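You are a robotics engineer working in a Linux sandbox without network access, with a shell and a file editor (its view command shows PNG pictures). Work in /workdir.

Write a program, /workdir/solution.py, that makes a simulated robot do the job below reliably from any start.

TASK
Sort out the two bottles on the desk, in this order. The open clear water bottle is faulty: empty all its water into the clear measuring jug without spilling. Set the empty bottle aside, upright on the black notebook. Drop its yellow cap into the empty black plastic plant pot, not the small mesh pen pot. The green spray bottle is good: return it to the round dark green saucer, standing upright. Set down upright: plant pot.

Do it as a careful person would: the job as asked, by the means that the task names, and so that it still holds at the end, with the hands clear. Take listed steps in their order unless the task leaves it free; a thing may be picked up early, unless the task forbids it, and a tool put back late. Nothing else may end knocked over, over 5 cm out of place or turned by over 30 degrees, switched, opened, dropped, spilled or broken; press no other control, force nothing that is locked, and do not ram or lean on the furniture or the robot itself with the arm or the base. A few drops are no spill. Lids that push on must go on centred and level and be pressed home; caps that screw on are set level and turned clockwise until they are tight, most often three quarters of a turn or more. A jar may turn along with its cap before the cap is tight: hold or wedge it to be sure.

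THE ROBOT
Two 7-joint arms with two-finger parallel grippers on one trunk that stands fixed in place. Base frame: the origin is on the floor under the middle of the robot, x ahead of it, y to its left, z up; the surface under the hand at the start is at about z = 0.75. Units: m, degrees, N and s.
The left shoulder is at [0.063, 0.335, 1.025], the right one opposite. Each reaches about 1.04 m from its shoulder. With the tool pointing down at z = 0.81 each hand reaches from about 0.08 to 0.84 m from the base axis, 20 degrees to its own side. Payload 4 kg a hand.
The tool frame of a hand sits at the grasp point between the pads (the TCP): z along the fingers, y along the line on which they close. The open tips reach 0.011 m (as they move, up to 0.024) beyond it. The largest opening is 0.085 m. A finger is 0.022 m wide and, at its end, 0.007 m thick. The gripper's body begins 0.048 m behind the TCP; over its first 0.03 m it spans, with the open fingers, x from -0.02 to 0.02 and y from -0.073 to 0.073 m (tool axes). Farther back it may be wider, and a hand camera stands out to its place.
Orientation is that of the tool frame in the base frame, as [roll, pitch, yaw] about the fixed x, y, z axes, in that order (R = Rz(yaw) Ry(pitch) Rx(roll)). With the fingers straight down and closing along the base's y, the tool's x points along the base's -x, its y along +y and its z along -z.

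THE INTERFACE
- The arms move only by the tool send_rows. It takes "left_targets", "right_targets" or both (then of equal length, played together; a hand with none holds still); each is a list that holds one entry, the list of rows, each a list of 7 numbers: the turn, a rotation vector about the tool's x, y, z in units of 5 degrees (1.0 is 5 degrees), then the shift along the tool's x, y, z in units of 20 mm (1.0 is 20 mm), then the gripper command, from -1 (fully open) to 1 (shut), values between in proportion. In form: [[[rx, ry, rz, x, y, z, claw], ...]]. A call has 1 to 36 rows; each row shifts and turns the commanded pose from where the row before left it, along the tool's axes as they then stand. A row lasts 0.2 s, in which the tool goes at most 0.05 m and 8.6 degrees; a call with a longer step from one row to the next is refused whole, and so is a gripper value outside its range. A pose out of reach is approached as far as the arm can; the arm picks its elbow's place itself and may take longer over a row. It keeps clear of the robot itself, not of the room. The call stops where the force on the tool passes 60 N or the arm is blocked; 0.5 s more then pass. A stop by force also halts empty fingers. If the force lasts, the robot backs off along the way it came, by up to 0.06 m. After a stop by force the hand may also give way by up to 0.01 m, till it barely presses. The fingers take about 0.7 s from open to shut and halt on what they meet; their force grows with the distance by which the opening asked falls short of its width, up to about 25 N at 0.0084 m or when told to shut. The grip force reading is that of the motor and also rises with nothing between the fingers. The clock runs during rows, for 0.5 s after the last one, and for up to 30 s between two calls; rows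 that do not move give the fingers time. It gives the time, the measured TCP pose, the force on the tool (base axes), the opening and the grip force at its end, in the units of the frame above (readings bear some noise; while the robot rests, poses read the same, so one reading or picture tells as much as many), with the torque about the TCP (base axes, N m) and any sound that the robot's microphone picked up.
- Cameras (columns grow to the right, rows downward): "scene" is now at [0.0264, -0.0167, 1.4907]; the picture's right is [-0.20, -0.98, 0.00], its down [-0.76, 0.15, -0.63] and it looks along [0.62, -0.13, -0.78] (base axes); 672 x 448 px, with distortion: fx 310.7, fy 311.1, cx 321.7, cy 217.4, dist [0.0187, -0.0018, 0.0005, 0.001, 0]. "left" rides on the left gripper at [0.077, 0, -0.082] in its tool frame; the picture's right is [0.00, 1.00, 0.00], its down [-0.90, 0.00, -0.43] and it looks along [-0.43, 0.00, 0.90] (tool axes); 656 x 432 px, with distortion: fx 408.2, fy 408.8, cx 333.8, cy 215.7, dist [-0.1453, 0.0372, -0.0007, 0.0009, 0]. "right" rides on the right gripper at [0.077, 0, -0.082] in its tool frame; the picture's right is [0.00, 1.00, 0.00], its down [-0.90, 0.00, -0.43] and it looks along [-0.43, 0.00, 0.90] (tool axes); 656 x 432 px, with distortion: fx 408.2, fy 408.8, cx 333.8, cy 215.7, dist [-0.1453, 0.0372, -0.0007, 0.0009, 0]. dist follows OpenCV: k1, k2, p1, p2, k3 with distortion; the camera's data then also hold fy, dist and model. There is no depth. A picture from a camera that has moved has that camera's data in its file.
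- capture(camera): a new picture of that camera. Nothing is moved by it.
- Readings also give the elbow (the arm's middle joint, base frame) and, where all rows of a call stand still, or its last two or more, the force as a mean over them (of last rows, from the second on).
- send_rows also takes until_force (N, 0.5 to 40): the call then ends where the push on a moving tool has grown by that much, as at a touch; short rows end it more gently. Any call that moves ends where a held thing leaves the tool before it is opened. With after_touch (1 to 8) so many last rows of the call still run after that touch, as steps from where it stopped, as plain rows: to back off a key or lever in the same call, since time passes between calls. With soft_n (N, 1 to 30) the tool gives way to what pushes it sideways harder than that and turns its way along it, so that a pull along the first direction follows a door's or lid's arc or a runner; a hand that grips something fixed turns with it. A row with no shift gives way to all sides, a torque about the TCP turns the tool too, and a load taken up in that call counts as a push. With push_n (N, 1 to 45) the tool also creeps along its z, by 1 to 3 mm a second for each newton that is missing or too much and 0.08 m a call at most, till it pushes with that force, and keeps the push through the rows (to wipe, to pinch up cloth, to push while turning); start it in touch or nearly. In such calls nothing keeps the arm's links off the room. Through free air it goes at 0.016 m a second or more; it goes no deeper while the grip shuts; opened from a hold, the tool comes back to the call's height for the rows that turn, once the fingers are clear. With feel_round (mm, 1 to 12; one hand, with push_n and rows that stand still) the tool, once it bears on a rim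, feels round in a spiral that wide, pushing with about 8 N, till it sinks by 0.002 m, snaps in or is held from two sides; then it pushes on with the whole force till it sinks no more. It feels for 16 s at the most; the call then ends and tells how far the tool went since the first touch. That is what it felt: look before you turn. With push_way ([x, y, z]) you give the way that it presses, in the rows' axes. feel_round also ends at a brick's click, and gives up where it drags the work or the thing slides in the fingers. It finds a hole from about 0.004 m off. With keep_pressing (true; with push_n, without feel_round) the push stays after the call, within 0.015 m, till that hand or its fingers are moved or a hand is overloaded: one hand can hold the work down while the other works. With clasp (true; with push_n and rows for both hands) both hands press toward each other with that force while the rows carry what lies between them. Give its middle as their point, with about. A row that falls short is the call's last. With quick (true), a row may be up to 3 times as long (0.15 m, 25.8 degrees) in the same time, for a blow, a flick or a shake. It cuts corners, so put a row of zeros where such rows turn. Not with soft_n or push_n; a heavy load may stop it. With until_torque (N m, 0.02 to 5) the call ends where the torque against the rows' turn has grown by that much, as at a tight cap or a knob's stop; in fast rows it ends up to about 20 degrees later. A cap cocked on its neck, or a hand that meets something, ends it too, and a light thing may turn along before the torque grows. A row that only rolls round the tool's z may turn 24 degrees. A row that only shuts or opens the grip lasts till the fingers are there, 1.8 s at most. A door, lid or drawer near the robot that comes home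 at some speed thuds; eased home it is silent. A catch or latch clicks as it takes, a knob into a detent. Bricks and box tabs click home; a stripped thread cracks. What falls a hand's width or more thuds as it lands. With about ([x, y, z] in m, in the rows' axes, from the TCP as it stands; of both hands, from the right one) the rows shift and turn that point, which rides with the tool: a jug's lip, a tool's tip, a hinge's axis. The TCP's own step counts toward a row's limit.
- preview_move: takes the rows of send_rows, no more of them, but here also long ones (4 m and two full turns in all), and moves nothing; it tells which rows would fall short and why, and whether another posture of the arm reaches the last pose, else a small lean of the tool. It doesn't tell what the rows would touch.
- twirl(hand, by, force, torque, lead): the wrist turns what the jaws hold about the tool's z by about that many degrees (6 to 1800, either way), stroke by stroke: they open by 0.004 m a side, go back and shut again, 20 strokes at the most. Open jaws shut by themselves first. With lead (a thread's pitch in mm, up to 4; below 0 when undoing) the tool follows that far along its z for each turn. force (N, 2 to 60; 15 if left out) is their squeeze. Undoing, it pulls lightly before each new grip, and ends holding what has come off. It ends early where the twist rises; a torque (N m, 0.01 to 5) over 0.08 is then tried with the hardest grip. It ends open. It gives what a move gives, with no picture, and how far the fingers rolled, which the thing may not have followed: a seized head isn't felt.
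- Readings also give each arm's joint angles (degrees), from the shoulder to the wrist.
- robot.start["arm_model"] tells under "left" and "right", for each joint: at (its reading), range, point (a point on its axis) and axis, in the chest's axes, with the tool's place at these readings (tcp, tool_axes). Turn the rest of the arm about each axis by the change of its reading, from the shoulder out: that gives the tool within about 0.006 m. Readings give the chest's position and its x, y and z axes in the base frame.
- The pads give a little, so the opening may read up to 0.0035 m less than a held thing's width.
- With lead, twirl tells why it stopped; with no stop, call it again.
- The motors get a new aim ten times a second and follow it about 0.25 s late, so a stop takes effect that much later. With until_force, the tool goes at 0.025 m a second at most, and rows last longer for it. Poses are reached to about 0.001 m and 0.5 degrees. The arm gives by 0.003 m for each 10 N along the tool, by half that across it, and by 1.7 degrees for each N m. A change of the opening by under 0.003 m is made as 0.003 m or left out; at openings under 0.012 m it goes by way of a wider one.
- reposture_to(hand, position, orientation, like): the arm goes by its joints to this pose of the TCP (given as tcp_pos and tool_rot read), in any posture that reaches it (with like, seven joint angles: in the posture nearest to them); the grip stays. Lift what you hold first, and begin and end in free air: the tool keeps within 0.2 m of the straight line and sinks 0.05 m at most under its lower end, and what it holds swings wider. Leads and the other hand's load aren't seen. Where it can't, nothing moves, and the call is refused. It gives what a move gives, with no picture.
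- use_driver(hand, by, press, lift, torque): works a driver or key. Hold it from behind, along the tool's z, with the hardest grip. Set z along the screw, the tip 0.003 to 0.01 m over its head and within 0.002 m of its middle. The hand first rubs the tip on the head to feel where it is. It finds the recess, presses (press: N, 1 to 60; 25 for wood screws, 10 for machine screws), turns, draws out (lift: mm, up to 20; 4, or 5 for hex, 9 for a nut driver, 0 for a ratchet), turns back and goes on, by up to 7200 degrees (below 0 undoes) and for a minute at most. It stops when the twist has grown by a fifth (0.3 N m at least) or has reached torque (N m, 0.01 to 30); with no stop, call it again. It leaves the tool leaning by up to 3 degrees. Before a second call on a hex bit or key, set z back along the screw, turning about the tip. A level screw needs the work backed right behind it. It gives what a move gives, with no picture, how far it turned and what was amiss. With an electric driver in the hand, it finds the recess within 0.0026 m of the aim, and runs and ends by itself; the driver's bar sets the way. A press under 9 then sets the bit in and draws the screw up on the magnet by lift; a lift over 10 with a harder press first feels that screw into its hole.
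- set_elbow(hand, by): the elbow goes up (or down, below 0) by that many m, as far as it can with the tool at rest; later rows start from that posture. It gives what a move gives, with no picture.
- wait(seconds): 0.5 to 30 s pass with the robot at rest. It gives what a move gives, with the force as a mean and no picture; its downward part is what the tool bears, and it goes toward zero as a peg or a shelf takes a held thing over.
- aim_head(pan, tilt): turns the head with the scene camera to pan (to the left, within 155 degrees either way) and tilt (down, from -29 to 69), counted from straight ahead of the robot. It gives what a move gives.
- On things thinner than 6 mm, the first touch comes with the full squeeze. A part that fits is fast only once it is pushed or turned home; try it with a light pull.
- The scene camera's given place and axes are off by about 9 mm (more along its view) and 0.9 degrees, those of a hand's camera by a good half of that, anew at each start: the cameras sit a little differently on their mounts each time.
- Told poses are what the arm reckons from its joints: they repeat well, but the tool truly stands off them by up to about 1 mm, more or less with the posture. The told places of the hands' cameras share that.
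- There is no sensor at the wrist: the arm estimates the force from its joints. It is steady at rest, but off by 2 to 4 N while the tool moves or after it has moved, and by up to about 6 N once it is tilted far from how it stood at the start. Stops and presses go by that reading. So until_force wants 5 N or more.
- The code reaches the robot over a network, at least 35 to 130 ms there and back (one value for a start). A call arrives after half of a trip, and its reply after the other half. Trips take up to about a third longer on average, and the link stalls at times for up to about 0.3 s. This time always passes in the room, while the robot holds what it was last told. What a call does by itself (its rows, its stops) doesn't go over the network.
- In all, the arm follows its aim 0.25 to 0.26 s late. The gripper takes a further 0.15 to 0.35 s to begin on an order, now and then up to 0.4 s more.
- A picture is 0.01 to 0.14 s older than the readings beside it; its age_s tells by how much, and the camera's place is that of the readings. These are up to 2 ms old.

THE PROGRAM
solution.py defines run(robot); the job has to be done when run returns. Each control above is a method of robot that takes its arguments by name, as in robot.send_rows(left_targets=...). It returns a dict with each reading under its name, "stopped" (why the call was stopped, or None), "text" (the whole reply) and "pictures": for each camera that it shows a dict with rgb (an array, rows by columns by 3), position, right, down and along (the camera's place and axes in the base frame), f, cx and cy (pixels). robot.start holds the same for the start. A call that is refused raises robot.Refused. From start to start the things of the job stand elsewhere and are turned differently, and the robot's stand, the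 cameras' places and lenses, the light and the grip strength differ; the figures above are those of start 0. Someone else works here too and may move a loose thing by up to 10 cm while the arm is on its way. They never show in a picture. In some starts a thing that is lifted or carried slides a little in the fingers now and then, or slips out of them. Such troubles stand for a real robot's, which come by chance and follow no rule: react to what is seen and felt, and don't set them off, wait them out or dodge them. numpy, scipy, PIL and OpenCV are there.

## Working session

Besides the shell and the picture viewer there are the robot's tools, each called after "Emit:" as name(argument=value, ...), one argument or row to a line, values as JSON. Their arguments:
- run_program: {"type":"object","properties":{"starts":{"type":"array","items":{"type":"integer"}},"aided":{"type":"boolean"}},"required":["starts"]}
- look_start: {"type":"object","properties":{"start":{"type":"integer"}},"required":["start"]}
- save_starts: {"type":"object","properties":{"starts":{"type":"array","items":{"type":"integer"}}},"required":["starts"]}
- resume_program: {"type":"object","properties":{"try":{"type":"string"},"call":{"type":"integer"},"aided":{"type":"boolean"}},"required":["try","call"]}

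Start 0 reads:
t: 0.0
left_tcp_pos: [0.3379, 0.1644, 1.2132]
left_tool_rot: [-180.0, 0.0, -180.0]
left_ft_force: [0.0, 0.0, 0.0]
left_torque: [0.0, 0.0, 0.0]
left_finger_gap: 0.0853
left_gripper_force: 0.1
left_joint angles: [31.9, 2.5, 1.5, 73.2, -0.1, 104.3, 149.7]
left_elbow: [0.0788, 0.325, 1.4451]
right_tcp_pos: [0.36, -0.1078, 1.1458]
right_tool_rot: [-180.0, 0.0, -179.9]
right_ft_force: [0.0, 0.0, 0.0]
right_torque: [0.0, 0.0, 0.0]
right_finger_gap: 0.0853
right_gripper_force: 0.0
right_joint angles: [33.0, 8.2, -4.0, 79.2, 0.6, 92.6, 143.1]
right_elbow: [0.113, -0.302, 1.441]
chest position: [0.0001, -0.0001, 1.0249]
chest axes: [[1.0, 0.0, 0.0], [0.0, 1.0, 0.0], [0.0, 0.0, 1.0]]
head pan, tilt: [-11.5, 51.0]
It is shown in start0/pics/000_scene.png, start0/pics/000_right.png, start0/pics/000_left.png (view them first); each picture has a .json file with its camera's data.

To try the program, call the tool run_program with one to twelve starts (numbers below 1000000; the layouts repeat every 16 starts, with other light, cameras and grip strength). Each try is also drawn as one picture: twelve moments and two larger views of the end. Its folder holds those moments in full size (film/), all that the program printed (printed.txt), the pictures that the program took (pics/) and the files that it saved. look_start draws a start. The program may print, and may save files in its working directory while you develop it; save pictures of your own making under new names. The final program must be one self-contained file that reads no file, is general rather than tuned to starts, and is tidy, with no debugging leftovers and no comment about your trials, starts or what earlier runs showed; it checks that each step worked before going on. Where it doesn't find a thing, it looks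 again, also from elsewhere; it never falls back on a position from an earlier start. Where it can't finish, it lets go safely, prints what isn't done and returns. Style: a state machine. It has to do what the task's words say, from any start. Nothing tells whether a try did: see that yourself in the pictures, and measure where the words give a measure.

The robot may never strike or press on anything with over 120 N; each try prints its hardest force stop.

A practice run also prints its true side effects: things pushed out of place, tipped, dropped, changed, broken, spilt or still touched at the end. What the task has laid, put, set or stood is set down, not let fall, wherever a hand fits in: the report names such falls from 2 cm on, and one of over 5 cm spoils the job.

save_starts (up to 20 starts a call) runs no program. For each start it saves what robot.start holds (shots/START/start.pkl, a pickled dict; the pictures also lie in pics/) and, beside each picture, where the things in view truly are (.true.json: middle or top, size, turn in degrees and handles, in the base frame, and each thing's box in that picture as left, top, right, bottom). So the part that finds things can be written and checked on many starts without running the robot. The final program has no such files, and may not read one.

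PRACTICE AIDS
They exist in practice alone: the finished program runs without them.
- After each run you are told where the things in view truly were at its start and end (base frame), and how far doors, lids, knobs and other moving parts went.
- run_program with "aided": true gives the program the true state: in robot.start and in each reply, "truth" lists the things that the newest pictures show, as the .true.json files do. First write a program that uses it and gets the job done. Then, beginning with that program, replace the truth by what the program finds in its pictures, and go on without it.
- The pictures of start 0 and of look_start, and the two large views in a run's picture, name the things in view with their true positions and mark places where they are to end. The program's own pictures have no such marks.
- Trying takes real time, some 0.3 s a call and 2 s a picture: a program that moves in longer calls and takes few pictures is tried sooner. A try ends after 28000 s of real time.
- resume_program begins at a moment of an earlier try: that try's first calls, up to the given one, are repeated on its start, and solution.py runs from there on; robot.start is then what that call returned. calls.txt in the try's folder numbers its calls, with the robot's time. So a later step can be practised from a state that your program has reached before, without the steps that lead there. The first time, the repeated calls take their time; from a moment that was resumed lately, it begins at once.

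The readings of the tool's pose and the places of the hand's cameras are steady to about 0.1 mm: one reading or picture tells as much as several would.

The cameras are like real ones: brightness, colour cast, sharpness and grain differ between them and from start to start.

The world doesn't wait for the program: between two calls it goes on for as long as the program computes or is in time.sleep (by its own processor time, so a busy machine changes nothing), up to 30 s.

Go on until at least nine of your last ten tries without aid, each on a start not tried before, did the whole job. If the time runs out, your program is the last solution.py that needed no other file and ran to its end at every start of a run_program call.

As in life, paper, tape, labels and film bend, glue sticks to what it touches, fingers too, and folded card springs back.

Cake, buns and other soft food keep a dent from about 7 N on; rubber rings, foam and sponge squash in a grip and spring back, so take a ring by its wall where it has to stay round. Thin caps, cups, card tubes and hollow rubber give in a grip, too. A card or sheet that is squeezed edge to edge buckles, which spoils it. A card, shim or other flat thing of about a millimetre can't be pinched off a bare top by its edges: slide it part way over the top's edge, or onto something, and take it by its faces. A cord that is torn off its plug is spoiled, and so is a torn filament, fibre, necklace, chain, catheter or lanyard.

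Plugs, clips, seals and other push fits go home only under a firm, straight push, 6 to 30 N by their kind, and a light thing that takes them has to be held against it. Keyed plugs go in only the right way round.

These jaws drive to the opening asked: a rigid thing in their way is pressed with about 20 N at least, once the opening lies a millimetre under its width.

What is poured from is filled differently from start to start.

```bash
cd /workdir; ls -laR . | head -50; cat start0/pics/*.json; nproc; free -g; python3 -c "import cv2, scipy, numpy; print(cv2.__version__, scipy.__version__, numpy.__version__)"; python3 --version; pip list 2>/dev/null
```

```text
.:
total 16
drwxr-xr-x  4 agent agent 4096 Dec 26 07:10 .
drwxr-xr-x 22 root  root  4096 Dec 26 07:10 ..
drwxr-xr-x  2 agent agent 4096 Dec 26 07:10 pics
drwxr-xr-x  3 agent agent 4096 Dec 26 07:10 start0

./pics:
total 8
drwxr-xr-x 2 agent agent 4096 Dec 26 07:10 .
drwxr-xr-x 4 agent agent 4096 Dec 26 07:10 ..

./start0:
total 12
drwxr-xr-x 3 agent agent 4096 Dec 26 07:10 .
drwxr-xr-x 4 agent agent 4096 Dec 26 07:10 ..
drwxr-xr-x 2 agent agent 4096 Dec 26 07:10 pics

./start0/pics:
total 1300
drwxr-xr-x 2 agent agent   4096 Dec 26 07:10 .
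drwxr-xr-x 3 agent agent   4096 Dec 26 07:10 ..
-rw-r--r-- 1 agent agent    276 Jan  1  1970 000_left.json
-rw-r--r-- 1 agent agent 379246 Jan  1  1970 000_left.png
-rw-r--r-- 1 agent agent    276 Jan  1  1970 000_right.json
-rw-r--r-- 1 agent agent 431435 Jan  1  1970 000_right.png
-rw-r--r-- 1 agent agent    275 Jan  1  1970 000_scene.json
-rw-r--r-- 1 agent agent 493282 Jan  1  1970 000_scene.png
{"position": [0.2617, 0.1644, 1.2939], "right": [0.0003, 1.0, -0.0006], "down": [0.9028, -0.0001, 0.4302], "along": [0.4302, -0.0007, -0.9028], "f": 408.2, "cx": 333.8, "cy": 215.7, "fy": 408.8, "dist": [-0.1453, 0.0372, -0.0007, 0.0009, 0], "model": "radial", "age_s": 0.083}{"position": [0.2838, -0.1081, 1.2282], "right": [-0.0011, 1.0, -0.0002], "down": [0.9027, 0.0011, 0.4302], "along": [0.4302, 0.0003, -0.9027], "f": 408.2, "cx": 333.8, "cy": 215.7, "fy": 408.8, "dist": [-0.1453, 0.0372, -0.0007, 0.0009, 0], "model": "radial", "age_s": 0.095}{"position": [0.0264, -0.0167, 1.4907], "right": [-0.1989, -0.98, 0.0], "down": [-0.7618, 0.1546, -0.6291], "along": [0.6165, -0.1251, -0.7773], "f": 310.7, "cx": 321.7, "cy": 217.4, "fy": 311.1, "dist": [0.0187, -0.0018, 0.0005, 0.001, 0], "model": "radial", "age_s": 0.085}2
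               total        used        free      shared  buff/cache   available
Mem:               3           0           3           0           0           3
Swap:              0           0           0
4.12.0 1.16.1 2.3.5
Python 3.13.15
```

View /workdir/start0/pics/000_scene.png

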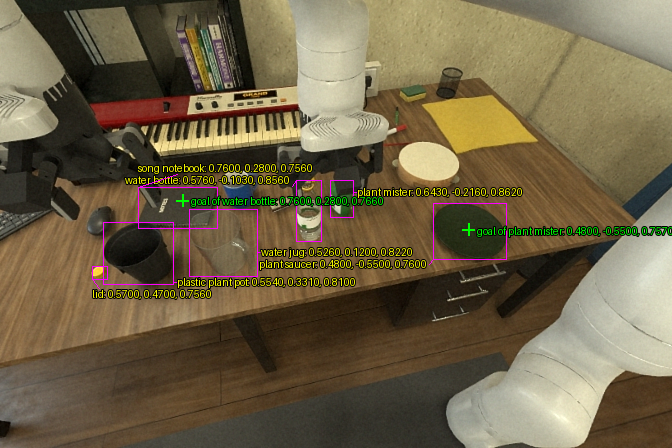

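View /workdir/start0/pics/000_right.png

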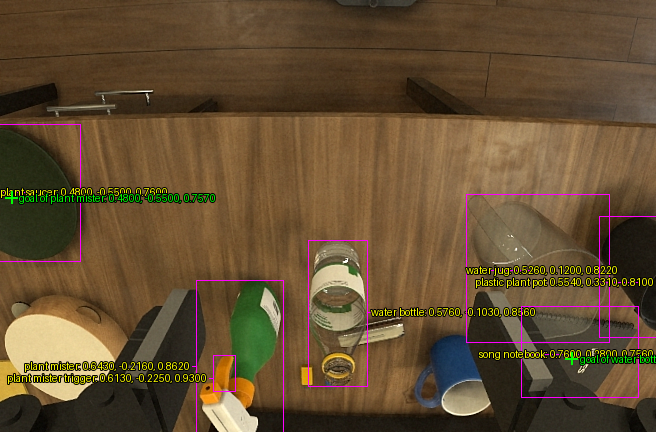

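View /workdir/start0/pics/000_left.png

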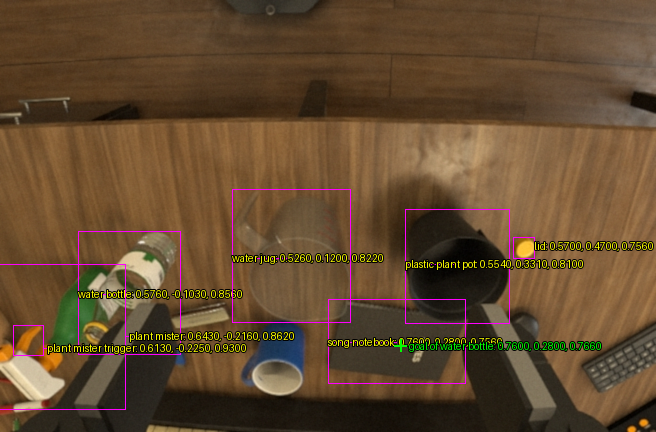

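Emit:
save_starts(
  starts=[0,1,2,3,4,5,6,7,8,9,10,11,12,13,14,15],
)

```text
shots/0: start.pkl, pics/000_scene.true.json, pics/000_right.true.json, pics/000_left.true.json
shots/1: start.pkl, pics/000_scene.true.json, pics/000_right.true.json, pics/000_left.true.json
shots/2: start.pkl, pics/000_scene.true.json, pics/000_right.true.json, pics/000_left.true.json
shots/3: start.pkl, pics/000_scene.true.json, pics/000_right.true.json, pics/000_left.true.json
shots/4: start.pkl, pics/000_scene.true.json, pics/000_right.true.json, pics/000_left.true.json
shots/5: start.pkl, pics/000_scene.true.json, pics/000_right.true.json, pics/000_left.true.json
shots/6: start.pkl, pics/000_scene.true.json, pics/000_right.true.json, pics/000_left.true.json
shots/7: start.pkl, pics/000_scene.true.json, pics/000_right.true.json, pics/000_left.true.json
shots/8: start.pkl, pics/000_scene.true.json, pics/000_right.true.json, pics/000_left.true.json
shots/9: start.pkl, pics/000_scene.true.json, pics/000_right.true.json, pics/000_left.true.json
shots/10: start.pkl, pics/000_scene.true.json, pics/000_right.true.json, pics/000_left.true.json
shots/11: start.pkl, pics/000_scene.true.json, pics/000_right.true.json, pics/000_left.true.json
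shots/12: start.pkl, pics/000_scene.true.json, pics/000_right.true.json, pics/000_left.true.json
shots/13: start.pkl, pics/000_scene.true.json, pics/000_right.true.json, pics/000_left.true.json
shots/14: start.pkl, pics/000_scene.true.json, pics/000_right.true.json, pics/000_left.true.json
shots/15: start.pkl, pics/000_scene.true.json, pics/000_right.true.json, pics/000_left.true.json
```

```bash
cd /workdir; ls -R shots | head -40; cat shots/0/pics/*.true.json
```

```text
shots:
0
1
10
11
12
13
14
15
2
3
4
5
6
7
8
9

shots/0:
pics
start.pkl

shots/0/pics:
000_left.json
000_left.png
000_left.true.json
000_right.json
000_right.png
000_right.true.json
000_scene.json
000_scene.png
000_scene.true.json

shots/1:
pics
start.pkl

shots/1/pics:
000_left.json
000_left.png
{"time_s": 0.0, "things": [{"name": "water bottle", "centre": [0.576, -0.103, 0.856], "size": [0.064, 0.064, 0.213], "yaw": 54.0, "tilt": 0, "foot_top_z": [0.75, 0.963], "box": [78, 231, 180, 354]}, {"name": "water jug", "centre": [0.526, 0.12, 0.822], "size": [0.173, 0.12, 0.145], "yaw": -134.0, "tilt": 0, "foot_top_z": [0.75, 0.895], "handles": [[0.47, 0.062, 0.83]], "box": [232, 189, 350, 322]}, {"name": "song notebook", "centre": [0.76, 0.28, 0.756], "size": [0.155, 0.21, 0.013], "yaw": -10.0, "tilt": 0, "foot_top_z": [0.75, 0.763], "box": [328, 299, 465, 383]}, {"name": "lid", "centre": [0.57, 0.47, 0.756], "size": [0.032, 0.032, 0.013], "yaw": -90.0, "tilt": 0, "foot_top_z": [0.75, 0.763], "box": [513, 237, 534, 258]}, {"name": "plastic plant pot", "centre": [0.554, 0.331, 0.81], "size": [0.13, 0.13, 0.12], "yaw": 122.0, "tilt": 0, "foot_top_z": [0.75, 0.87], "box": [405, 209, 509, 323]}, {"name": "plant mister", "centre": [0.643, -0.216, 0.862], "size": [0.099, 0.052, 0.225], "yaw": 16.0, "tilt": 0, "foot_top_z":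 [0.75, 0.975], "box": [-11, 264, 125, 409]}, {"name": "plant saucer", "centre": [0.48, -0.55, 0.76], "size": [0.196, 0.191, 0.019], "yaw": -94.0, "tilt": 0, "foot_top_z": [0.75, 0.769]}, {"name": "plant mister trigger", "centre": [0.613, -0.225, 0.93], "handles": [[0.607, -0.226, 0.925]], "moves": "turns", "axis": [0.27, -0.96, 0.0], "pivot": [0.617, -0.223, 0.953], "now": -0.0, "shut_open": [0.0, 20.0], "box": [13, 325, 43, 355]}]}{"time_s": 0.0, "things": [{"name": "water bottle", "centre": [0.576, -0.103, 0.856], "size": [0.064, 0.064, 0.213], "yaw": 54.0, "tilt": 0, "foot_top_z": [0.75, 0.963], "box": [308, 240, 367, 386]}, {"name": "water jug", "centre": [0.526, 0.12, 0.822], "size": [0.173, 0.12, 0.145], "yaw": -134.0, "tilt": 0, "foot_top_z": [0.75, 0.895], "handles": [[0.47, 0.062, 0.83]], "box": [466, 194, 609, 342]}, {"name": "song notebook", "centre": [0.76, 0.28, 0.756], "size": [0.155, 0.21, 0.013], "yaw": -10.0, "tilt": 0, "foot_top_z": [0.75, 0.763], "box": [521, 306, 638, 397]}, {"name": "lid", "centre": [0.57, 0.47, 0.756], "size": [0.032, 0.032, 0.013], "yaw": -90.0, "tilt": 0, "foot_top_z": [0.75, 0.763]}, {"name": "plastic plant pot", "centre": [0.554, 0.331, 0.81], "size": [0.13, 0.13, 0.12], "yaw": 122.0, "tilt": 0, "foot_top_z": [0.75, 0.87], "box": [599, 216, 681, 337]}, {"name": "plant mister", "centre": [0.643, -0.216, 0.862], "size": [0.099, 0.052, 0.225], "yaw": 16.0, "tilt": 0, "foot_top_z": [0.75, 0.975], "box": [196, 280, 283, 448]}, {"name": "plant saucer", "centre": [0.48, -0.55, 0.76], "size": [0.196, 0.191, 0.019], "yaw": -94.0, "tilt": 0, "foot_top_z": [0.75, 0.769], "box": [-11, 124, 80, 261]}, {"name": "plant mister trigger", "centre": [0.613, -0.225, 0.93], "handles": [[0.607, -0.226, 0.925]], "moves": "turns", "axis": [0.27, -0.96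, 0.0], "pivot": [0.617, -0.223, 0.953], "now": -0.0, "shut_open": [0.0, 20.0], "box": [213, 355, 235, 391]}]}{"time_s": 0.0, "things": [{"name": "water bottle", "centre": [0.576, -0.103, 0.856], "size": [0.064, 0.064, 0.213], "yaw": 54.0, "tilt": 0, "foot_top_z": [0.75, 0.963], "box": [296, 180, 321, 241]}, {"name": "water jug", "centre": [0.526, 0.12, 0.822], "size": [0.173, 0.12, 0.145], "yaw": -134.0, "tilt": 0, "foot_top_z": [0.75, 0.895], "handles": [[0.47, 0.062, 0.83]], "box": [189, 209, 257, 276]}, {"name": "song notebook", "centre": [0.76, 0.28, 0.756], "size": [0.155, 0.21, 0.013], "yaw": -10.0, "tilt": 0, "foot_top_z": [0.75, 0.763], "box": [138, 187, 217, 228]}, {"name": "lid", "centre": [0.57, 0.47, 0.756], "size": [0.032, 0.032, 0.013], "yaw": -90.0, "tilt": 0, "foot_top_z": [0.75, 0.763], "box": [92, 266, 107, 279]}, {"name": "plastic plant pot", "centre": [0.554, 0.331, 0.81], "size": [0.13, 0.13, 0.12], "yaw": 122.0, "tilt": 0, "foot_top_z": [0.75, 0.87], "box": [103, 222, 173, 284]}, {"name": "plant mister", "centre": [0.643, -0.216, 0.862], "size": [0.099, 0.052, 0.225], "yaw": 16.0, "tilt": 0, "foot_top_z": [0.75, 0.975], "box": [330, 180, 353, 217]}, {"name": "plant saucer", "centre": [0.48, -0.55, 0.76], "size": [0.196, 0.191, 0.019], "yaw": -94.0, "tilt": 0, "foot_top_z": [0.75, 0.769], "box": [433, 203, 506, 259]}, {"name": "plant mister trigger", "centre": [0.613, -0.225, 0.93], "handles": [[0.607, -0.226, 0.925]], "moves": "turns", "axis": [0.27, -0.96, 0.0], "pivot": [0.617, -0.223, 0.953], "now": -0.0, "shut_open": [0.0, 20.0]}]}
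```

```bash
cd /workdir; mkdir -p tools view; cat > tools/tr.py <<'E'
import json,pickle,glob,sys
import numpy as np
def truth(s):
    d={}
    for c in ['scene','left','right']:
        for t in json.load(open(f'/workdir/shots/{s}/pics/000_{c}.true.json'))['things']:
            d.setdefault(t['name'],t)
    return d
if __name__=='__main__':
    for s in range(16):
        st=pickle.load(open(f'/workdir/shots/{s}/start.pkl','rb'))
        print('--',s,st['left_tcp_pos'],st['right_tcp_pos'],st['left_tool_rot'],st['right_tool_rot'],[ (k,v) for k,v in st.items() if 'head' in k])
        for n,t in sorted(truth(s).items()):
            if 'trigger' in n: continue
            print('   ',n,t['centre'],t.get('size'),t.get('yaw'),t.get('tilt'),t.get('foot_top_z'),t.get('handles',''))
E
python3 tools/tr.py; python3 -c "
import pickle
st=pickle.load(open('/workdir/shots/0/start.pkl','rb'))
for k,v in st.items():
    if k=='pictures': print({c:{a:(b if a!='rgb' else b.shape) for a,b in p.items()} for c,p in v.items()})
    else: print(k,':',v)
"
```

```text
-- 0 [0.3379, 0.1644, 1.2132] [0.36, -0.1078, 1.1458] [-180.0, 0.0, -180.0] [-180.0, 0.0, -179.9] [('head pan, tilt', [-11.5, 51.0])]
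    lid [0.57, 0.47, 0.756] [0.032, 0.032, 0.013] -90.0 0 [0.75, 0.763] 
    plant mister [0.643, -0.216, 0.862] [0.099, 0.052, 0.225] 16.0 0 [0.75, 0.975] 
    plant saucer [0.48, -0.55, 0.76] [0.196, 0.191, 0.019] -94.0 0 [0.75, 0.769] 
    plastic plant pot [0.554, 0.331, 0.81] [0.13, 0.13, 0.12] 122.0 0 [0.75, 0.87] 
    song notebook [0.76, 0.28, 0.756] [0.155, 0.21, 0.013] -10.0 0 [0.75, 0.763] 
    water bottle [0.576, -0.103, 0.856] [0.064, 0.064, 0.213] 54.0 0 [0.75, 0.963] 
    water jug [0.526, 0.12, 0.822] [0.173, 0.12, 0.145] -134.0 0 [0.75, 0.895] [[0.47, 0.062, 0.83]]
-- 1 [0.3467, 0.1458, 1.2041] [0.3434, -0.1533, 1.1932] [180.0, 0.0, 180.0] [-179.9, -0.1, 180.0] [('head pan, tilt', [-11.2, 49.3])]
    lid [0.62, 0.47, 0.756] [0.032, 0.032, 0.013] -90.0 0 [0.75, 0.763] 
    plant mister [0.808, -0.217, 0.862] [0.099, 0.052, 0.225] -157.0 0 [0.75, 0.975] 
    plant saucer [0.522, -0.545, 0.76] [0.196, 0.191, 0.019] -101.0 0 [0.75, 0.769] 
    plastic plant pot [0.553, 0.314, 0.81] [0.13, 0.13, 0.12] -148.0 0 [0.75, 0.87] 
    song notebook [0.777, 0.307, 0.756] [0.155, 0.21, 0.013] 26.0 0 [0.75, 0.763] 
    water bottle [0.554, -0.264, 0.856] [0.064, 0.064, 0.213] -17.0 0 [0.75, 0.963] 
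    water jug [0.5, 0.084, 0.822] [0.173, 0.12, 0.145] 83.0 0 [0.75, 0.895] [[0.509, 0.164, 0.83]]
-- 2 [0.4215, 0.1843, 1.1461] [0.3379, -0.1667, 1.178] [-180.0, 0.0, -180.0] [-180.0, 0.3, -179.9] [('head pan, tilt', [-8.9, 51.5])]
    lid [0.62, 0.42, 0.756] [0.032, 0.032, 0.013] -90.0 0 [0.75, 0.763] 
    plant mister [0.727, -0.414, 0.862] [0.099, 0.052, 0.225] -141.0 0 [0.75, 0.975] 
    plant saucer [0.522, -0.594, 0.76] [0.196, 0.191, 0.019] -111.0 0 [0.75, 0.769] 
    plastic plant pot [0.496, 0.329, 0.81] [0.13, 0.13, 0.12] -128.0 0 [0.75, 0.87] 
    song notebook [0.758, 0.217, 0.756] [0.155, 0.21, 0.013] -103.0 0 [0.75, 0.763] 
    water bottle [0.532, -0.213, 0.856] [0.064, 0.064, 0.213] -56.0 0 [0.75, 0.963] 
    water jug [0.512, 0.091, 0.822] [0.173, 0.12, 0.145] -119.0 0 [0.75, 0.895] [[0.473, 0.021, 0.83]]
-- 3 [0.3306, 0.1794, 1.2041] [0.3567, -0.1201, 1.1734] [-180.0, 0.0, -180.0] [-180.0, 0.0, 180.0] [('head pan, tilt', [2.8, 42.2])]
    lid [0.67, 0.42, 0.756] [0.032, 0.032, 0.013] -90.0 0 [0.75, 0.763] 
    plant mister [0.764, -0.29, 0.862] [0.099, 0.052, 0.225] 57.0 0 [0.75, 0.975] 
    plant saucer [0.562, -0.444, 0.76] [0.196, 0.191, 0.019] -179.0 0 [0.75, 0.769] 
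    plastic plant pot [0.544, 0.293, 0.81] [0.13, 0.13, 0.12] 16.0 0 [0.75, 0.87] 
    song notebook [0.824, 0.277, 0.756] [0.155, 0.21, 0.013] 68.0 0 [0.75, 0.763] 
    water bottle [0.659, -0.204, 0.856] [0.064, 0.064, 0.213] -64.0 0 [0.75, 0.963] 
    water jug [0.595, -0.038, 0.822] [0.173, 0.12, 0.145] -5.0 0 [0.75, 0.895] [[0.675, -0.045, 0.83]]
-- 4 [0.3257, 0.1881, 1.2116] [0.3562, -0.1205, 1.1466] [180.0, 0.0, -180.0] [179.9, 0.1, -179.9] [('head pan, tilt', [-0.7, 44.5])]
    lid [0.62, 0.42, 0.756] [0.032, 0.032, 0.013] -90.0 0 [0.75, 0.763] 
    plant mister [0.765, -0.254, 0.862] [0.099, 0.052, 0.225] -176.0 0 [0.75, 0.975] 
    plant saucer [0.507, -0.336, 0.76] [0.196, 0.191, 0.019] -4.0 0 [0.75, 0.769] 
    plastic plant pot [0.513, 0.241, 0.81] [0.13, 0.13, 0.12] 20.0 0 [0.75, 0.87] 
    song notebook [0.784, 0.233, 0.756] [0.155, 0.21, 0.013] 168.0 0 [0.75, 0.763] 
    water bottle [0.457, -0.07, 0.856] [0.064, 0.064, 0.213] -90.0 0 [0.75, 0.963] 
    water jug [0.573, 0.068, 0.822] [0.173, 0.12, 0.145] -2.0 0 [0.75, 0.895] [[0.653, 0.066, 0.83]]
-- 5 [0.3358, 0.1695, 1.2279] [0.3205, -0.5638, 1.146] [180.0, 0.0, -180.0] [-179.9, -0.1, -179.9] [('head pan, tilt', [-8.9, 45.8])]
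    lid [0.57, 0.47, 0.756] [0.032, 0.032, 0.013] -90.0 0 [0.75, 0.763] 
    plant mister [0.664, -0.346, 0.862] [0.099, 0.052, 0.225] 35.0 0 [0.75, 0.975] 
    plant saucer [0.499, -0.57, 0.76] [0.196, 0.191, 0.019] 110.0 0 [0.75, 0.769] 
    plastic plant pot [0.469, 0.356, 0.81] [0.13, 0.13, 0.12] 108.0 0 [0.75, 0.87] 
    song notebook [0.714, 0.303, 0.756] [0.155, 0.21, 0.013] -5.0 0 [0.75, 0.763] 
    water bottle [0.569, -0.227, 0.856] [0.064, 0.064, 0.213] 141.0 0 [0.75, 0.963] 
    water jug [0.493, 0.09, 0.822] [0.173, 0.12, 0.145] -60.0 0 [0.75, 0.895] [[0.534, 0.021, 0.83]]
-- 6 [0.417, 0.194, 1.146] [0.3538, -0.1273, 1.1822] [180.0, 0.0, -180.0] [-179.9, -0.1, -180.0] [('head pan, tilt', [-4.2, 40.9])]
    lid [0.67, 0.47, 0.756] [0.032, 0.032, 0.013] -90.0 0 [0.75, 0.763] 
    plant mister [0.752, -0.295, 0.862] [0.099, 0.052, 0.225] 0.0 0 [0.75, 0.975] 
    plant saucer [0.622, -0.476, 0.76] [0.196, 0.191, 0.019] 106.0 0 [0.75, 0.769] 
    plastic plant pot [0.54, 0.393, 0.81] [0.13, 0.13, 0.12] -111.0 0 [0.75, 0.87] 
    song notebook [0.86, 0.28, 0.756] [0.155, 0.21, 0.013] -10.0 0 [0.75, 0.763] 
    water bottle [0.598, -0.265, 0.856] [0.064, 0.064, 0.213] 83.0 0 [0.75, 0.963] 
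    water jug [0.555, 0.136, 0.822] [0.173, 0.12, 0.145] 109.0 0 [0.75, 0.895] [[0.528, 0.211, 0.83]]
-- 7 [0.3204, 0.1979, 1.2075] [0.3574, -0.1171, 1.1459] [-180.0, -0.1, -180.0] [180.0, 0.0, 179.9] [('head pan, tilt', [1.6, 46.2])]
    lid [0.57, 0.42, 0.756] [0.032, 0.032, 0.013] -90.0 0 [0.75, 0.763] 
    plant mister [0.792, -0.315, 0.862] [0.099, 0.052, 0.225] -24.0 0 [0.75, 0.975] 
    plant saucer [0.478, -0.375, 0.76] [0.196, 0.191, 0.019] -136.0 0 [0.75, 0.769] 
    plastic plant pot [0.445, 0.331, 0.81] [0.13, 0.13, 0.12] 93.0 0 [0.75, 0.87] 
    song notebook [0.732, 0.291, 0.756] [0.155, 0.21, 0.013] -95.0 0 [0.75, 0.763] 
    water bottle [0.45, -0.033, 0.856] [0.064, 0.064, 0.213] 114.0 0 [0.75, 0.963] 
    water jug [0.503, 0.143, 0.822] [0.173, 0.12, 0.145] -127.0 0 [0.75, 0.895] [[0.455, 0.079, 0.83]]
-- 8 [0.345, 0.1502, 1.2064] [0.4156, -0.1967, 1.1459] [-180.0, 0.0, 180.0] [179.9, 0.0, -180.0] [('head pan, tilt', [-16.5, 43.3])]
    lid [0.62, 0.42, 0.756] [0.032, 0.032, 0.013] -90.0 0 [0.75, 0.763] 
    plant mister [0.866, -0.347, 0.862] [0.099, 0.052, 0.225] 80.0 0 [0.75, 0.975] 
    plant saucer [0.51, -0.603, 0.76] [0.196, 0.191, 0.019] 101.0 0 [0.75, 0.769] 
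    plastic plant pot [0.566, 0.257, 0.81] [0.13, 0.13, 0.12] 82.0 0 [0.75, 0.87] 
    song notebook [0.779, 0.199, 0.756] [0.155, 0.21, 0.013] -90.0 0 [0.75, 0.763] 
    water bottle [0.557, -0.32, 0.856] [0.064, 0.064, 0.213] 31.0 0 [0.75, 0.963] 
    water jug [0.527, 0.016, 0.822] [0.173, 0.12, 0.145] 174.0 0 [0.75, 0.895] [[0.448, 0.025, 0.83]]
-- 9 [0.3612, 0.105, 1.1458] [0.3427, -0.155, 1.1743] [-180.0, 0.0, 180.0] [180.0, 0.0, -179.9] [('head pan, tilt', [-10.5, 41.6])]
    lid [0.67, 0.42, 0.756] [0.032, 0.032, 0.013] -90.0 0 [0.75, 0.763] 
    plant mister [0.858, -0.328, 0.862] [0.099, 0.052, 0.225] -173.0 0 [0.75, 0.975] 
    plant saucer [0.591, -0.53, 0.76] [0.196, 0.191, 0.019] -15.0 0 [0.75, 0.769] 
    plastic plant pot [0.598, 0.239, 0.81] [0.13, 0.13, 0.12] -104.0 0 [0.75, 0.87] 
    song notebook [0.86, 0.23, 0.756] [0.155, 0.21, 0.013] -10.0 0 [0.75, 0.763] 
    water bottle [0.525, -0.321, 0.856] [0.064, 0.064, 0.213] 135.0 0 [0.75, 0.963] 
    water jug [0.579, 0.047, 0.822] [0.173, 0.12, 0.145] 38.0 0 [0.75, 0.895] [[0.643, 0.097, 0.83]]
-- 10 [0.3888, 0.2457, 1.1461] [0.3562, -0.1211, 1.2031] [-180.0, 0.0, -180.0] [180.0, 0.0, 180.0] [('head pan, tilt', [-1.9, 53.3])]
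    lid [0.57, 0.42, 0.756] [0.032, 0.032, 0.013] -90.0 0 [0.75, 0.763] 
    plant mister [0.764, -0.423, 0.862] [0.099, 0.052, 0.225] 84.0 0 [0.75, 0.975] 
    plant saucer [0.478, -0.378, 0.76] [0.196, 0.191, 0.019] -104.0 0 [0.75, 0.769] 
    plastic plant pot [0.457, 0.4, 0.81] [0.13, 0.13, 0.12] -78.0 0 [0.75, 0.87] 
    song notebook [0.76, 0.23, 0.756] [0.155, 0.21, 0.013] -10.0 0 [0.75, 0.763] 
    water bottle [0.468, -0.079, 0.856] [0.064, 0.064, 0.213] -139.0 0 [0.75, 0.963] 
    water jug [0.517, 0.173, 0.822] [0.173, 0.12, 0.145] 23.0 0 [0.75, 0.895] [[0.591, 0.203, 0.83]]
-- 11 [0.4224, 0.1801, 1.1456] [0.3536, -0.1288, 1.2222] [179.9, -0.1, -180.0] [180.0, 0.0, 180.0] [('head pan, tilt', [7.0, 42.6])]
    lid [0.67, 0.47, 0.756] [0.032, 0.032, 0.013] -90.0 0 [0.75, 0.763] 
    plant mister [0.884, -0.345, 0.862] [0.099, 0.052, 0.225] 134.0 0 [0.75, 0.975] 
    plant saucer [0.57, -0.394, 0.76] [0.196, 0.191, 0.019] 74.0 0 [0.75, 0.769] 
    plastic plant pot [0.568, 0.328, 0.81] [0.13, 0.13, 0.12] 28.0 0 [0.75, 0.87] 
    song notebook [0.839, 0.303, 0.756] [0.155, 0.21, 0.013] 96.0 0 [0.75, 0.763] 
    water bottle [0.703, -0.205, 0.856] [0.064, 0.064, 0.213] 168.0 0 [0.75, 0.963] 
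    water jug [0.591, 0.076, 0.822] [0.173, 0.12, 0.145] -150.0 0 [0.75, 0.895] [[0.521, 0.036, 0.83]]
-- 12 [0.3611, 0.1049, 1.146] [0.3453, -0.1496, 1.1934] [180.0, 0.0, -180.0] [-180.0, 0.0, -180.0] [('head pan, tilt', [-15.3, 41.8])]
    plant mister [0.862, -0.476, 0.862] [0.099, 0.052, 0.225] -157.0 0 [0.75, 0.975] 
    plant saucer [0.538, -0.564, 0.76] [0.196, 0.191, 0.019] 168.0 0 [0.75, 0.769] 
    plastic plant pot [0.503, 0.273, 0.81] [0.13, 0.13, 0.12] -6.0 0 [0.75, 0.87] 
    song notebook [0.823, 0.196, 0.756] [0.155, 0.21, 0.013] 7.0 0 [0.75, 0.763] 
    water bottle [0.658, -0.256, 0.856] [0.064, 0.064, 0.213] -135.0 0 [0.75, 0.963] 
    water jug [0.603, 0.044, 0.822] [0.173, 0.12, 0.145] -121.0 0 [0.75, 0.895] [[0.561, -0.025, 0.83]]
-- 13 [0.3942, 0.2367, 1.146] [0.36, -0.1101, 1.1691] [180.0, 0.1, -180.0] [-180.0, 0.0, -180.0] [('head pan, tilt', [-1.4, 57.3])]
    lid [0.57, 0.47, 0.756] [0.032, 0.032, 0.013] -90.0 0 [0.75, 0.763] 
    plant mister [0.724, -0.336, 0.862] [0.099, 0.052, 0.225] -22.0 0 [0.75, 0.975] 
    plant saucer [0.525, -0.237, 0.76] [0.196, 0.191, 0.019] -110.0 0 [0.75, 0.769] 
    plastic plant pot [0.442, 0.421, 0.81] [0.13, 0.13, 0.12] 171.0 0 [0.75, 0.87] 
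    song notebook [0.734, 0.329, 0.756] [0.155, 0.21, 0.013] -5.0 0 [0.75, 0.763] 
    water bottle [0.426, -0.038, 0.856] [0.064, 0.064, 0.213] -119.0 0 [0.75, 0.963] 
    water jug [0.536, 0.122, 0.822] [0.173, 0.12, 0.145] -62.0 0 [0.75, 0.895] [[0.574, 0.051, 0.83]]
-- 14 [0.3662, 0.083, 1.1466] [0.4104, -0.2071, 1.1462] [-179.9, -0.1, -180.0] [180.0, 0.0, 180.0] [('head pan, tilt', [-9.8, 52.7])]
    lid [0.57, 0.37, 0.756] [0.032, 0.032, 0.013] -90.0 0 [0.75, 0.763] 
    plant mister [0.814, -0.325, 0.862] [0.099, 0.052, 0.225] 135.0 0 [0.75, 0.975] 
    plant saucer [0.482, -0.568, 0.76] [0.196, 0.191, 0.019] -12.0 0 [0.75, 0.769] 
    plastic plant pot [0.444, 0.309, 0.81] [0.13, 0.13, 0.12] -93.0 0 [0.75, 0.87] 
    song notebook [0.74, 0.205, 0.756] [0.155, 0.21, 0.013] 10.0 0 [0.75, 0.763] 
    water bottle [0.471, -0.332, 0.856] [0.064, 0.064, 0.213] 76.0 0 [0.75, 0.963] 
    water jug [0.507, -0.019, 0.822] [0.173, 0.12, 0.145] 146.0 0 [0.75, 0.895] [[0.441, 0.027, 0.83]]
-- 15 [0.3958, 0.2333, 1.146] [0.4256, -0.1746, 1.1461] [-180.0, 0.0, 179.9] [-180.0, 0.0, -180.0] [('head pan, tilt', [6.8, 47.5])]
    lid [0.62, 0.42, 0.756] [0.032, 0.032, 0.013] -90.0 0 [0.75, 0.763] 
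    plant mister [0.823, -0.38, 0.862] [0.099, 0.052, 0.225] -165.0 0 [0.75, 0.975] 
    plant saucer [0.572, -0.298, 0.76] [0.196, 0.191, 0.019] 88.0 0 [0.75, 0.769] 
    plastic plant pot [0.517, 0.279, 0.81] [0.13, 0.13, 0.12] -172.0 0 [0.75, 0.87] 
    song notebook [0.81, 0.23, 0.756] [0.155, 0.21, 0.013] -10.0 0 [0.75, 0.763] 
    water bottle [0.607, -0.075, 0.856] [0.064, 0.064, 0.213] -146.0 0 [0.75, 0.963] 
    water jug [0.611, 0.093, 0.822] [0.173, 0.12, 0.145] 104.0 0 [0.75, 0.895] [[0.591, 0.171, 0.83]]
stopped : None
text : t: 0.0
left_tcp_pos: [0.3379, 0.1644, 1.2132]
left_tool_rot: [-180.0, 0.0, -180.0]
left_ft_force: [0.0, 0.0, 0.0]
left_torque: [0.0, 0.0, 0.0]
left_finger_gap: 0.0853
left_gripper_force: 0.1
left_joint angles: [31.9, 2.5, 1.5, 73.2, -0.1, 104.3, 149.7]
left_elbow: [0.0788, 0.325, 1.4451]
right_tcp_pos: [0.36, -0.1078, 1.1458]
right_tool_rot: [-180.0, 0.0, -179.9]
right_ft_force: [0.0, 0.0, 0.0]
right_torque: [0.0, 0.0, 0.0]
right_finger_gap: 0.0853
right_gripper_force: 0.0
right_joint angles: [33.0, 8.2, -4.0, 79.2, 0.6, 92.6, 143.1]
right_elbow: [0.113, -0.302, 1.441]
chest position: [0.0001, -0.0001, 1.0249]
chest axes: [[1.0, 0.0, 0.0], [0.0, 1.0, 0.0], [0.0, 0.0, 1.0]]
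head pan, tilt: [-11.5, 51.0]
t : 0.0
left_tcp_pos : [0.3379, 0.1644, 1.2132]
left_tool_rot : [-180.0, 0.0, -180.0]
left_ft_force : [0.0, 0.0, 0.0]
left_torque : [0.0, 0.0, 0.0]
left_finger_gap : 0.0853
left_gripper_force : 0.1
left_joint angles : [31.9, 2.5, 1.5, 73.2, -0.1, 104.3, 149.7]
left_elbow : [0.0788, 0.325, 1.4451]
right_tcp_pos : [0.36, -0.1078, 1.1458]
right_tool_rot : [-180.0, 0.0, -179.9]
right_ft_force : [0.0, 0.0, 0.0]
right_torque : [0.0, 0.0, 0.0]
right_finger_gap : 0.0853
right_gripper_force : 0.0
right_joint angles : [33.0, 8.2, -4.0, 79.2, 0.6, 92.6, 143.1]
right_elbow : [0.113, -0.302, 1.441]
chest position : [0.0001, -0.0001, 1.0249]
chest axes : [[1.0, 0.0, 0.0], [0.0, 1.0, 0.0], [0.0, 0.0, 1.0]]
head pan, tilt : [-11.5, 51.0]
{'scene': {'position': array([ 0.0264, -0.0167,  1.4907]), 'right': array([-0.1989, -0.98  ,  0.    ]), 'down': array([-0.7618,  0.1546, -0.6291]), 'along': array([ 0.6165, -0.1251, -0.7773]), 'f': 310.7, 'cx': 321.7, 'cy': 217.4, 'fy': 311.1, 'dist': array([ 0.0187, -0.0018,  0.0005,  0.001 ,  0.    ]), 'model': 'radial', 'age_s': 0.085, 'rgb': (448, 672, 3)}, 'right': {'position': array([ 0.2838, -0.1081,  1.2282]), 'right': array([-1.1e-03,  1.0e+00, -2.0e-04]), 'down': array([0.9027, 0.0011, 0.4302]), 'along': array([ 4.302e-01,  3.000e-04, -9.027e-01]), 'f': 408.2, 'cx': 333.8, 'cy': 215.7, 'fy': 408.8, 'dist': array([-0.1453,  0.0372, -0.0007,  0.0009,  0.    ]), 'model': 'radial', 'age_s': 0.095, 'rgb': (432, 656, 3)}, 'left': {'position': array([0.2617, 0.1644, 1.2939]), 'right': array([ 3.e-04,  1.e+00, -6.e-04]), 'down': array([ 9.028e-01, -1.000e-04,  4.302e-01]), 'along': array([ 4.302e-01, -7.000e-04, -9.028e-01]), 'f': 408.2, 'cx': 333.8, 'cy': 215.7, 'fy': 408.8, 'dist': array([-0.1453,  0.0372, -0.0007,  0.0009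,  0.    ]), 'model': 'radial', 'age_s': 0.083, 'rgb': (432, 656, 3)}}
arm_model : {'left': {'at': [31.85, 2.52, 1.5, 73.23, -0.1, 104.27, 149.66], 'range': [[-175.0, 175.0], [-126.0, 126.0], [-175.0, 175.0], [2.0, 145.0], [-175.0, 175.0], [-117.0, 117.0], [-175.0, 175.0]], 'point': [[0.06, 0.33, -0.1284], [0.0628, 0.3346, 0.0], [0.074, 0.3351, 0.2102], [0.0787, 0.3247, 0.4203], [0.2497, 0.2171, 0.4717], [0.3382, 0.165, 0.4977], [0.338, 0.1648, 0.3303]], 'axis': [[0.0, 0.0, -1.0], [0.5277, 0.8494, 0.0], [0.0373, -0.0232, 0.999], [0.5054, 0.8629, 0.0011], [0.8362, -0.4901, 0.2462], [0.5058, 0.8627, -0.0006], [-0.0005, -0.0004, -1.0]], 'slides': [False, False, False, False, False, False, False], 'tcp': [0.338, 0.1647, 0.1882], 'tool_axes': [[-1.0, 0.0008, 0.0005], [0.0008, 1.0, -0.0004], [-0.0005, -0.0004, -1.0]]}, 'right': {'at': [32.96, 8.24, -4.05, 79.21, 0.57, 92.58, 143.11], 'range': [[-175.0, 175.0], [-126.0, 126.0], [-175.0, 175.0], [2.0, 145.0], [-175.0, 175.0], [-117.0, 117.0], [-175.0, 175.0]], 'point': [[0.06, -0.33, -0.1284], [0.0629, -0.3345, 0.0], [0.0917, -0.3235, 0.2082], [0.1132, -0.302, 0.4165], [0.2757, -0.1717, 0.4259], [0.3602, -0.108, 0.4306], [0.3601, -0.1078, 0.2632]], 'axis': [[0.0, 0.0, 1.0], [-0.5441, 0.839, 0.0], [-0.1203, -0.078, -0.9897], [-0.6013, 0.7989, 0.0101], [-0.7985, -0.6004, -0.0448], [-0.601, 0.7993, 0.0002], [0.0003, 0.0, 1.0]], 'slides': [False, False, False, False, False, False, False], 'tcp': [0.36, -0.1079, 0.1211], 'tool_axes': [[-1.0, -0.0009, 0.0003], [-0.0009, 1.0, 0.0], [-0.0003, 0.0, -1.0]]}}
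```

```bash
cd /workdir; python3 -c "
import cv2,numpy as np
for k in range(4):
    ims=[cv2.imread(f'shots/{s}/pics/000_scene.png') for s in range(4*k,4*k+4)]
    print([i.shape for i in ims])
    ims=[cv2.resize(i,(896,597),interpolation=cv2.INTER_CUBIC) for i in ims]
    cv2.imwrite(f'view/sc{k}.jpg',np.vstack([np.hstack(ims[:2]),np.hstack(ims[2:])]),[1,92])
"
```

```text
[(448, 672, 3), (448, 672, 3), (448, 672, 3), (448, 672, 3)]
[(448, 672, 3), (448, 672, 3), (448, 672, 3), (448, 672, 3)]
[(448, 672, 3), (448, 672, 3), (448, 672, 3), (448, 672, 3)]
[(448, 672, 3), (448, 672, 3), (448, 672, 3), (448, 672, 3)]
```

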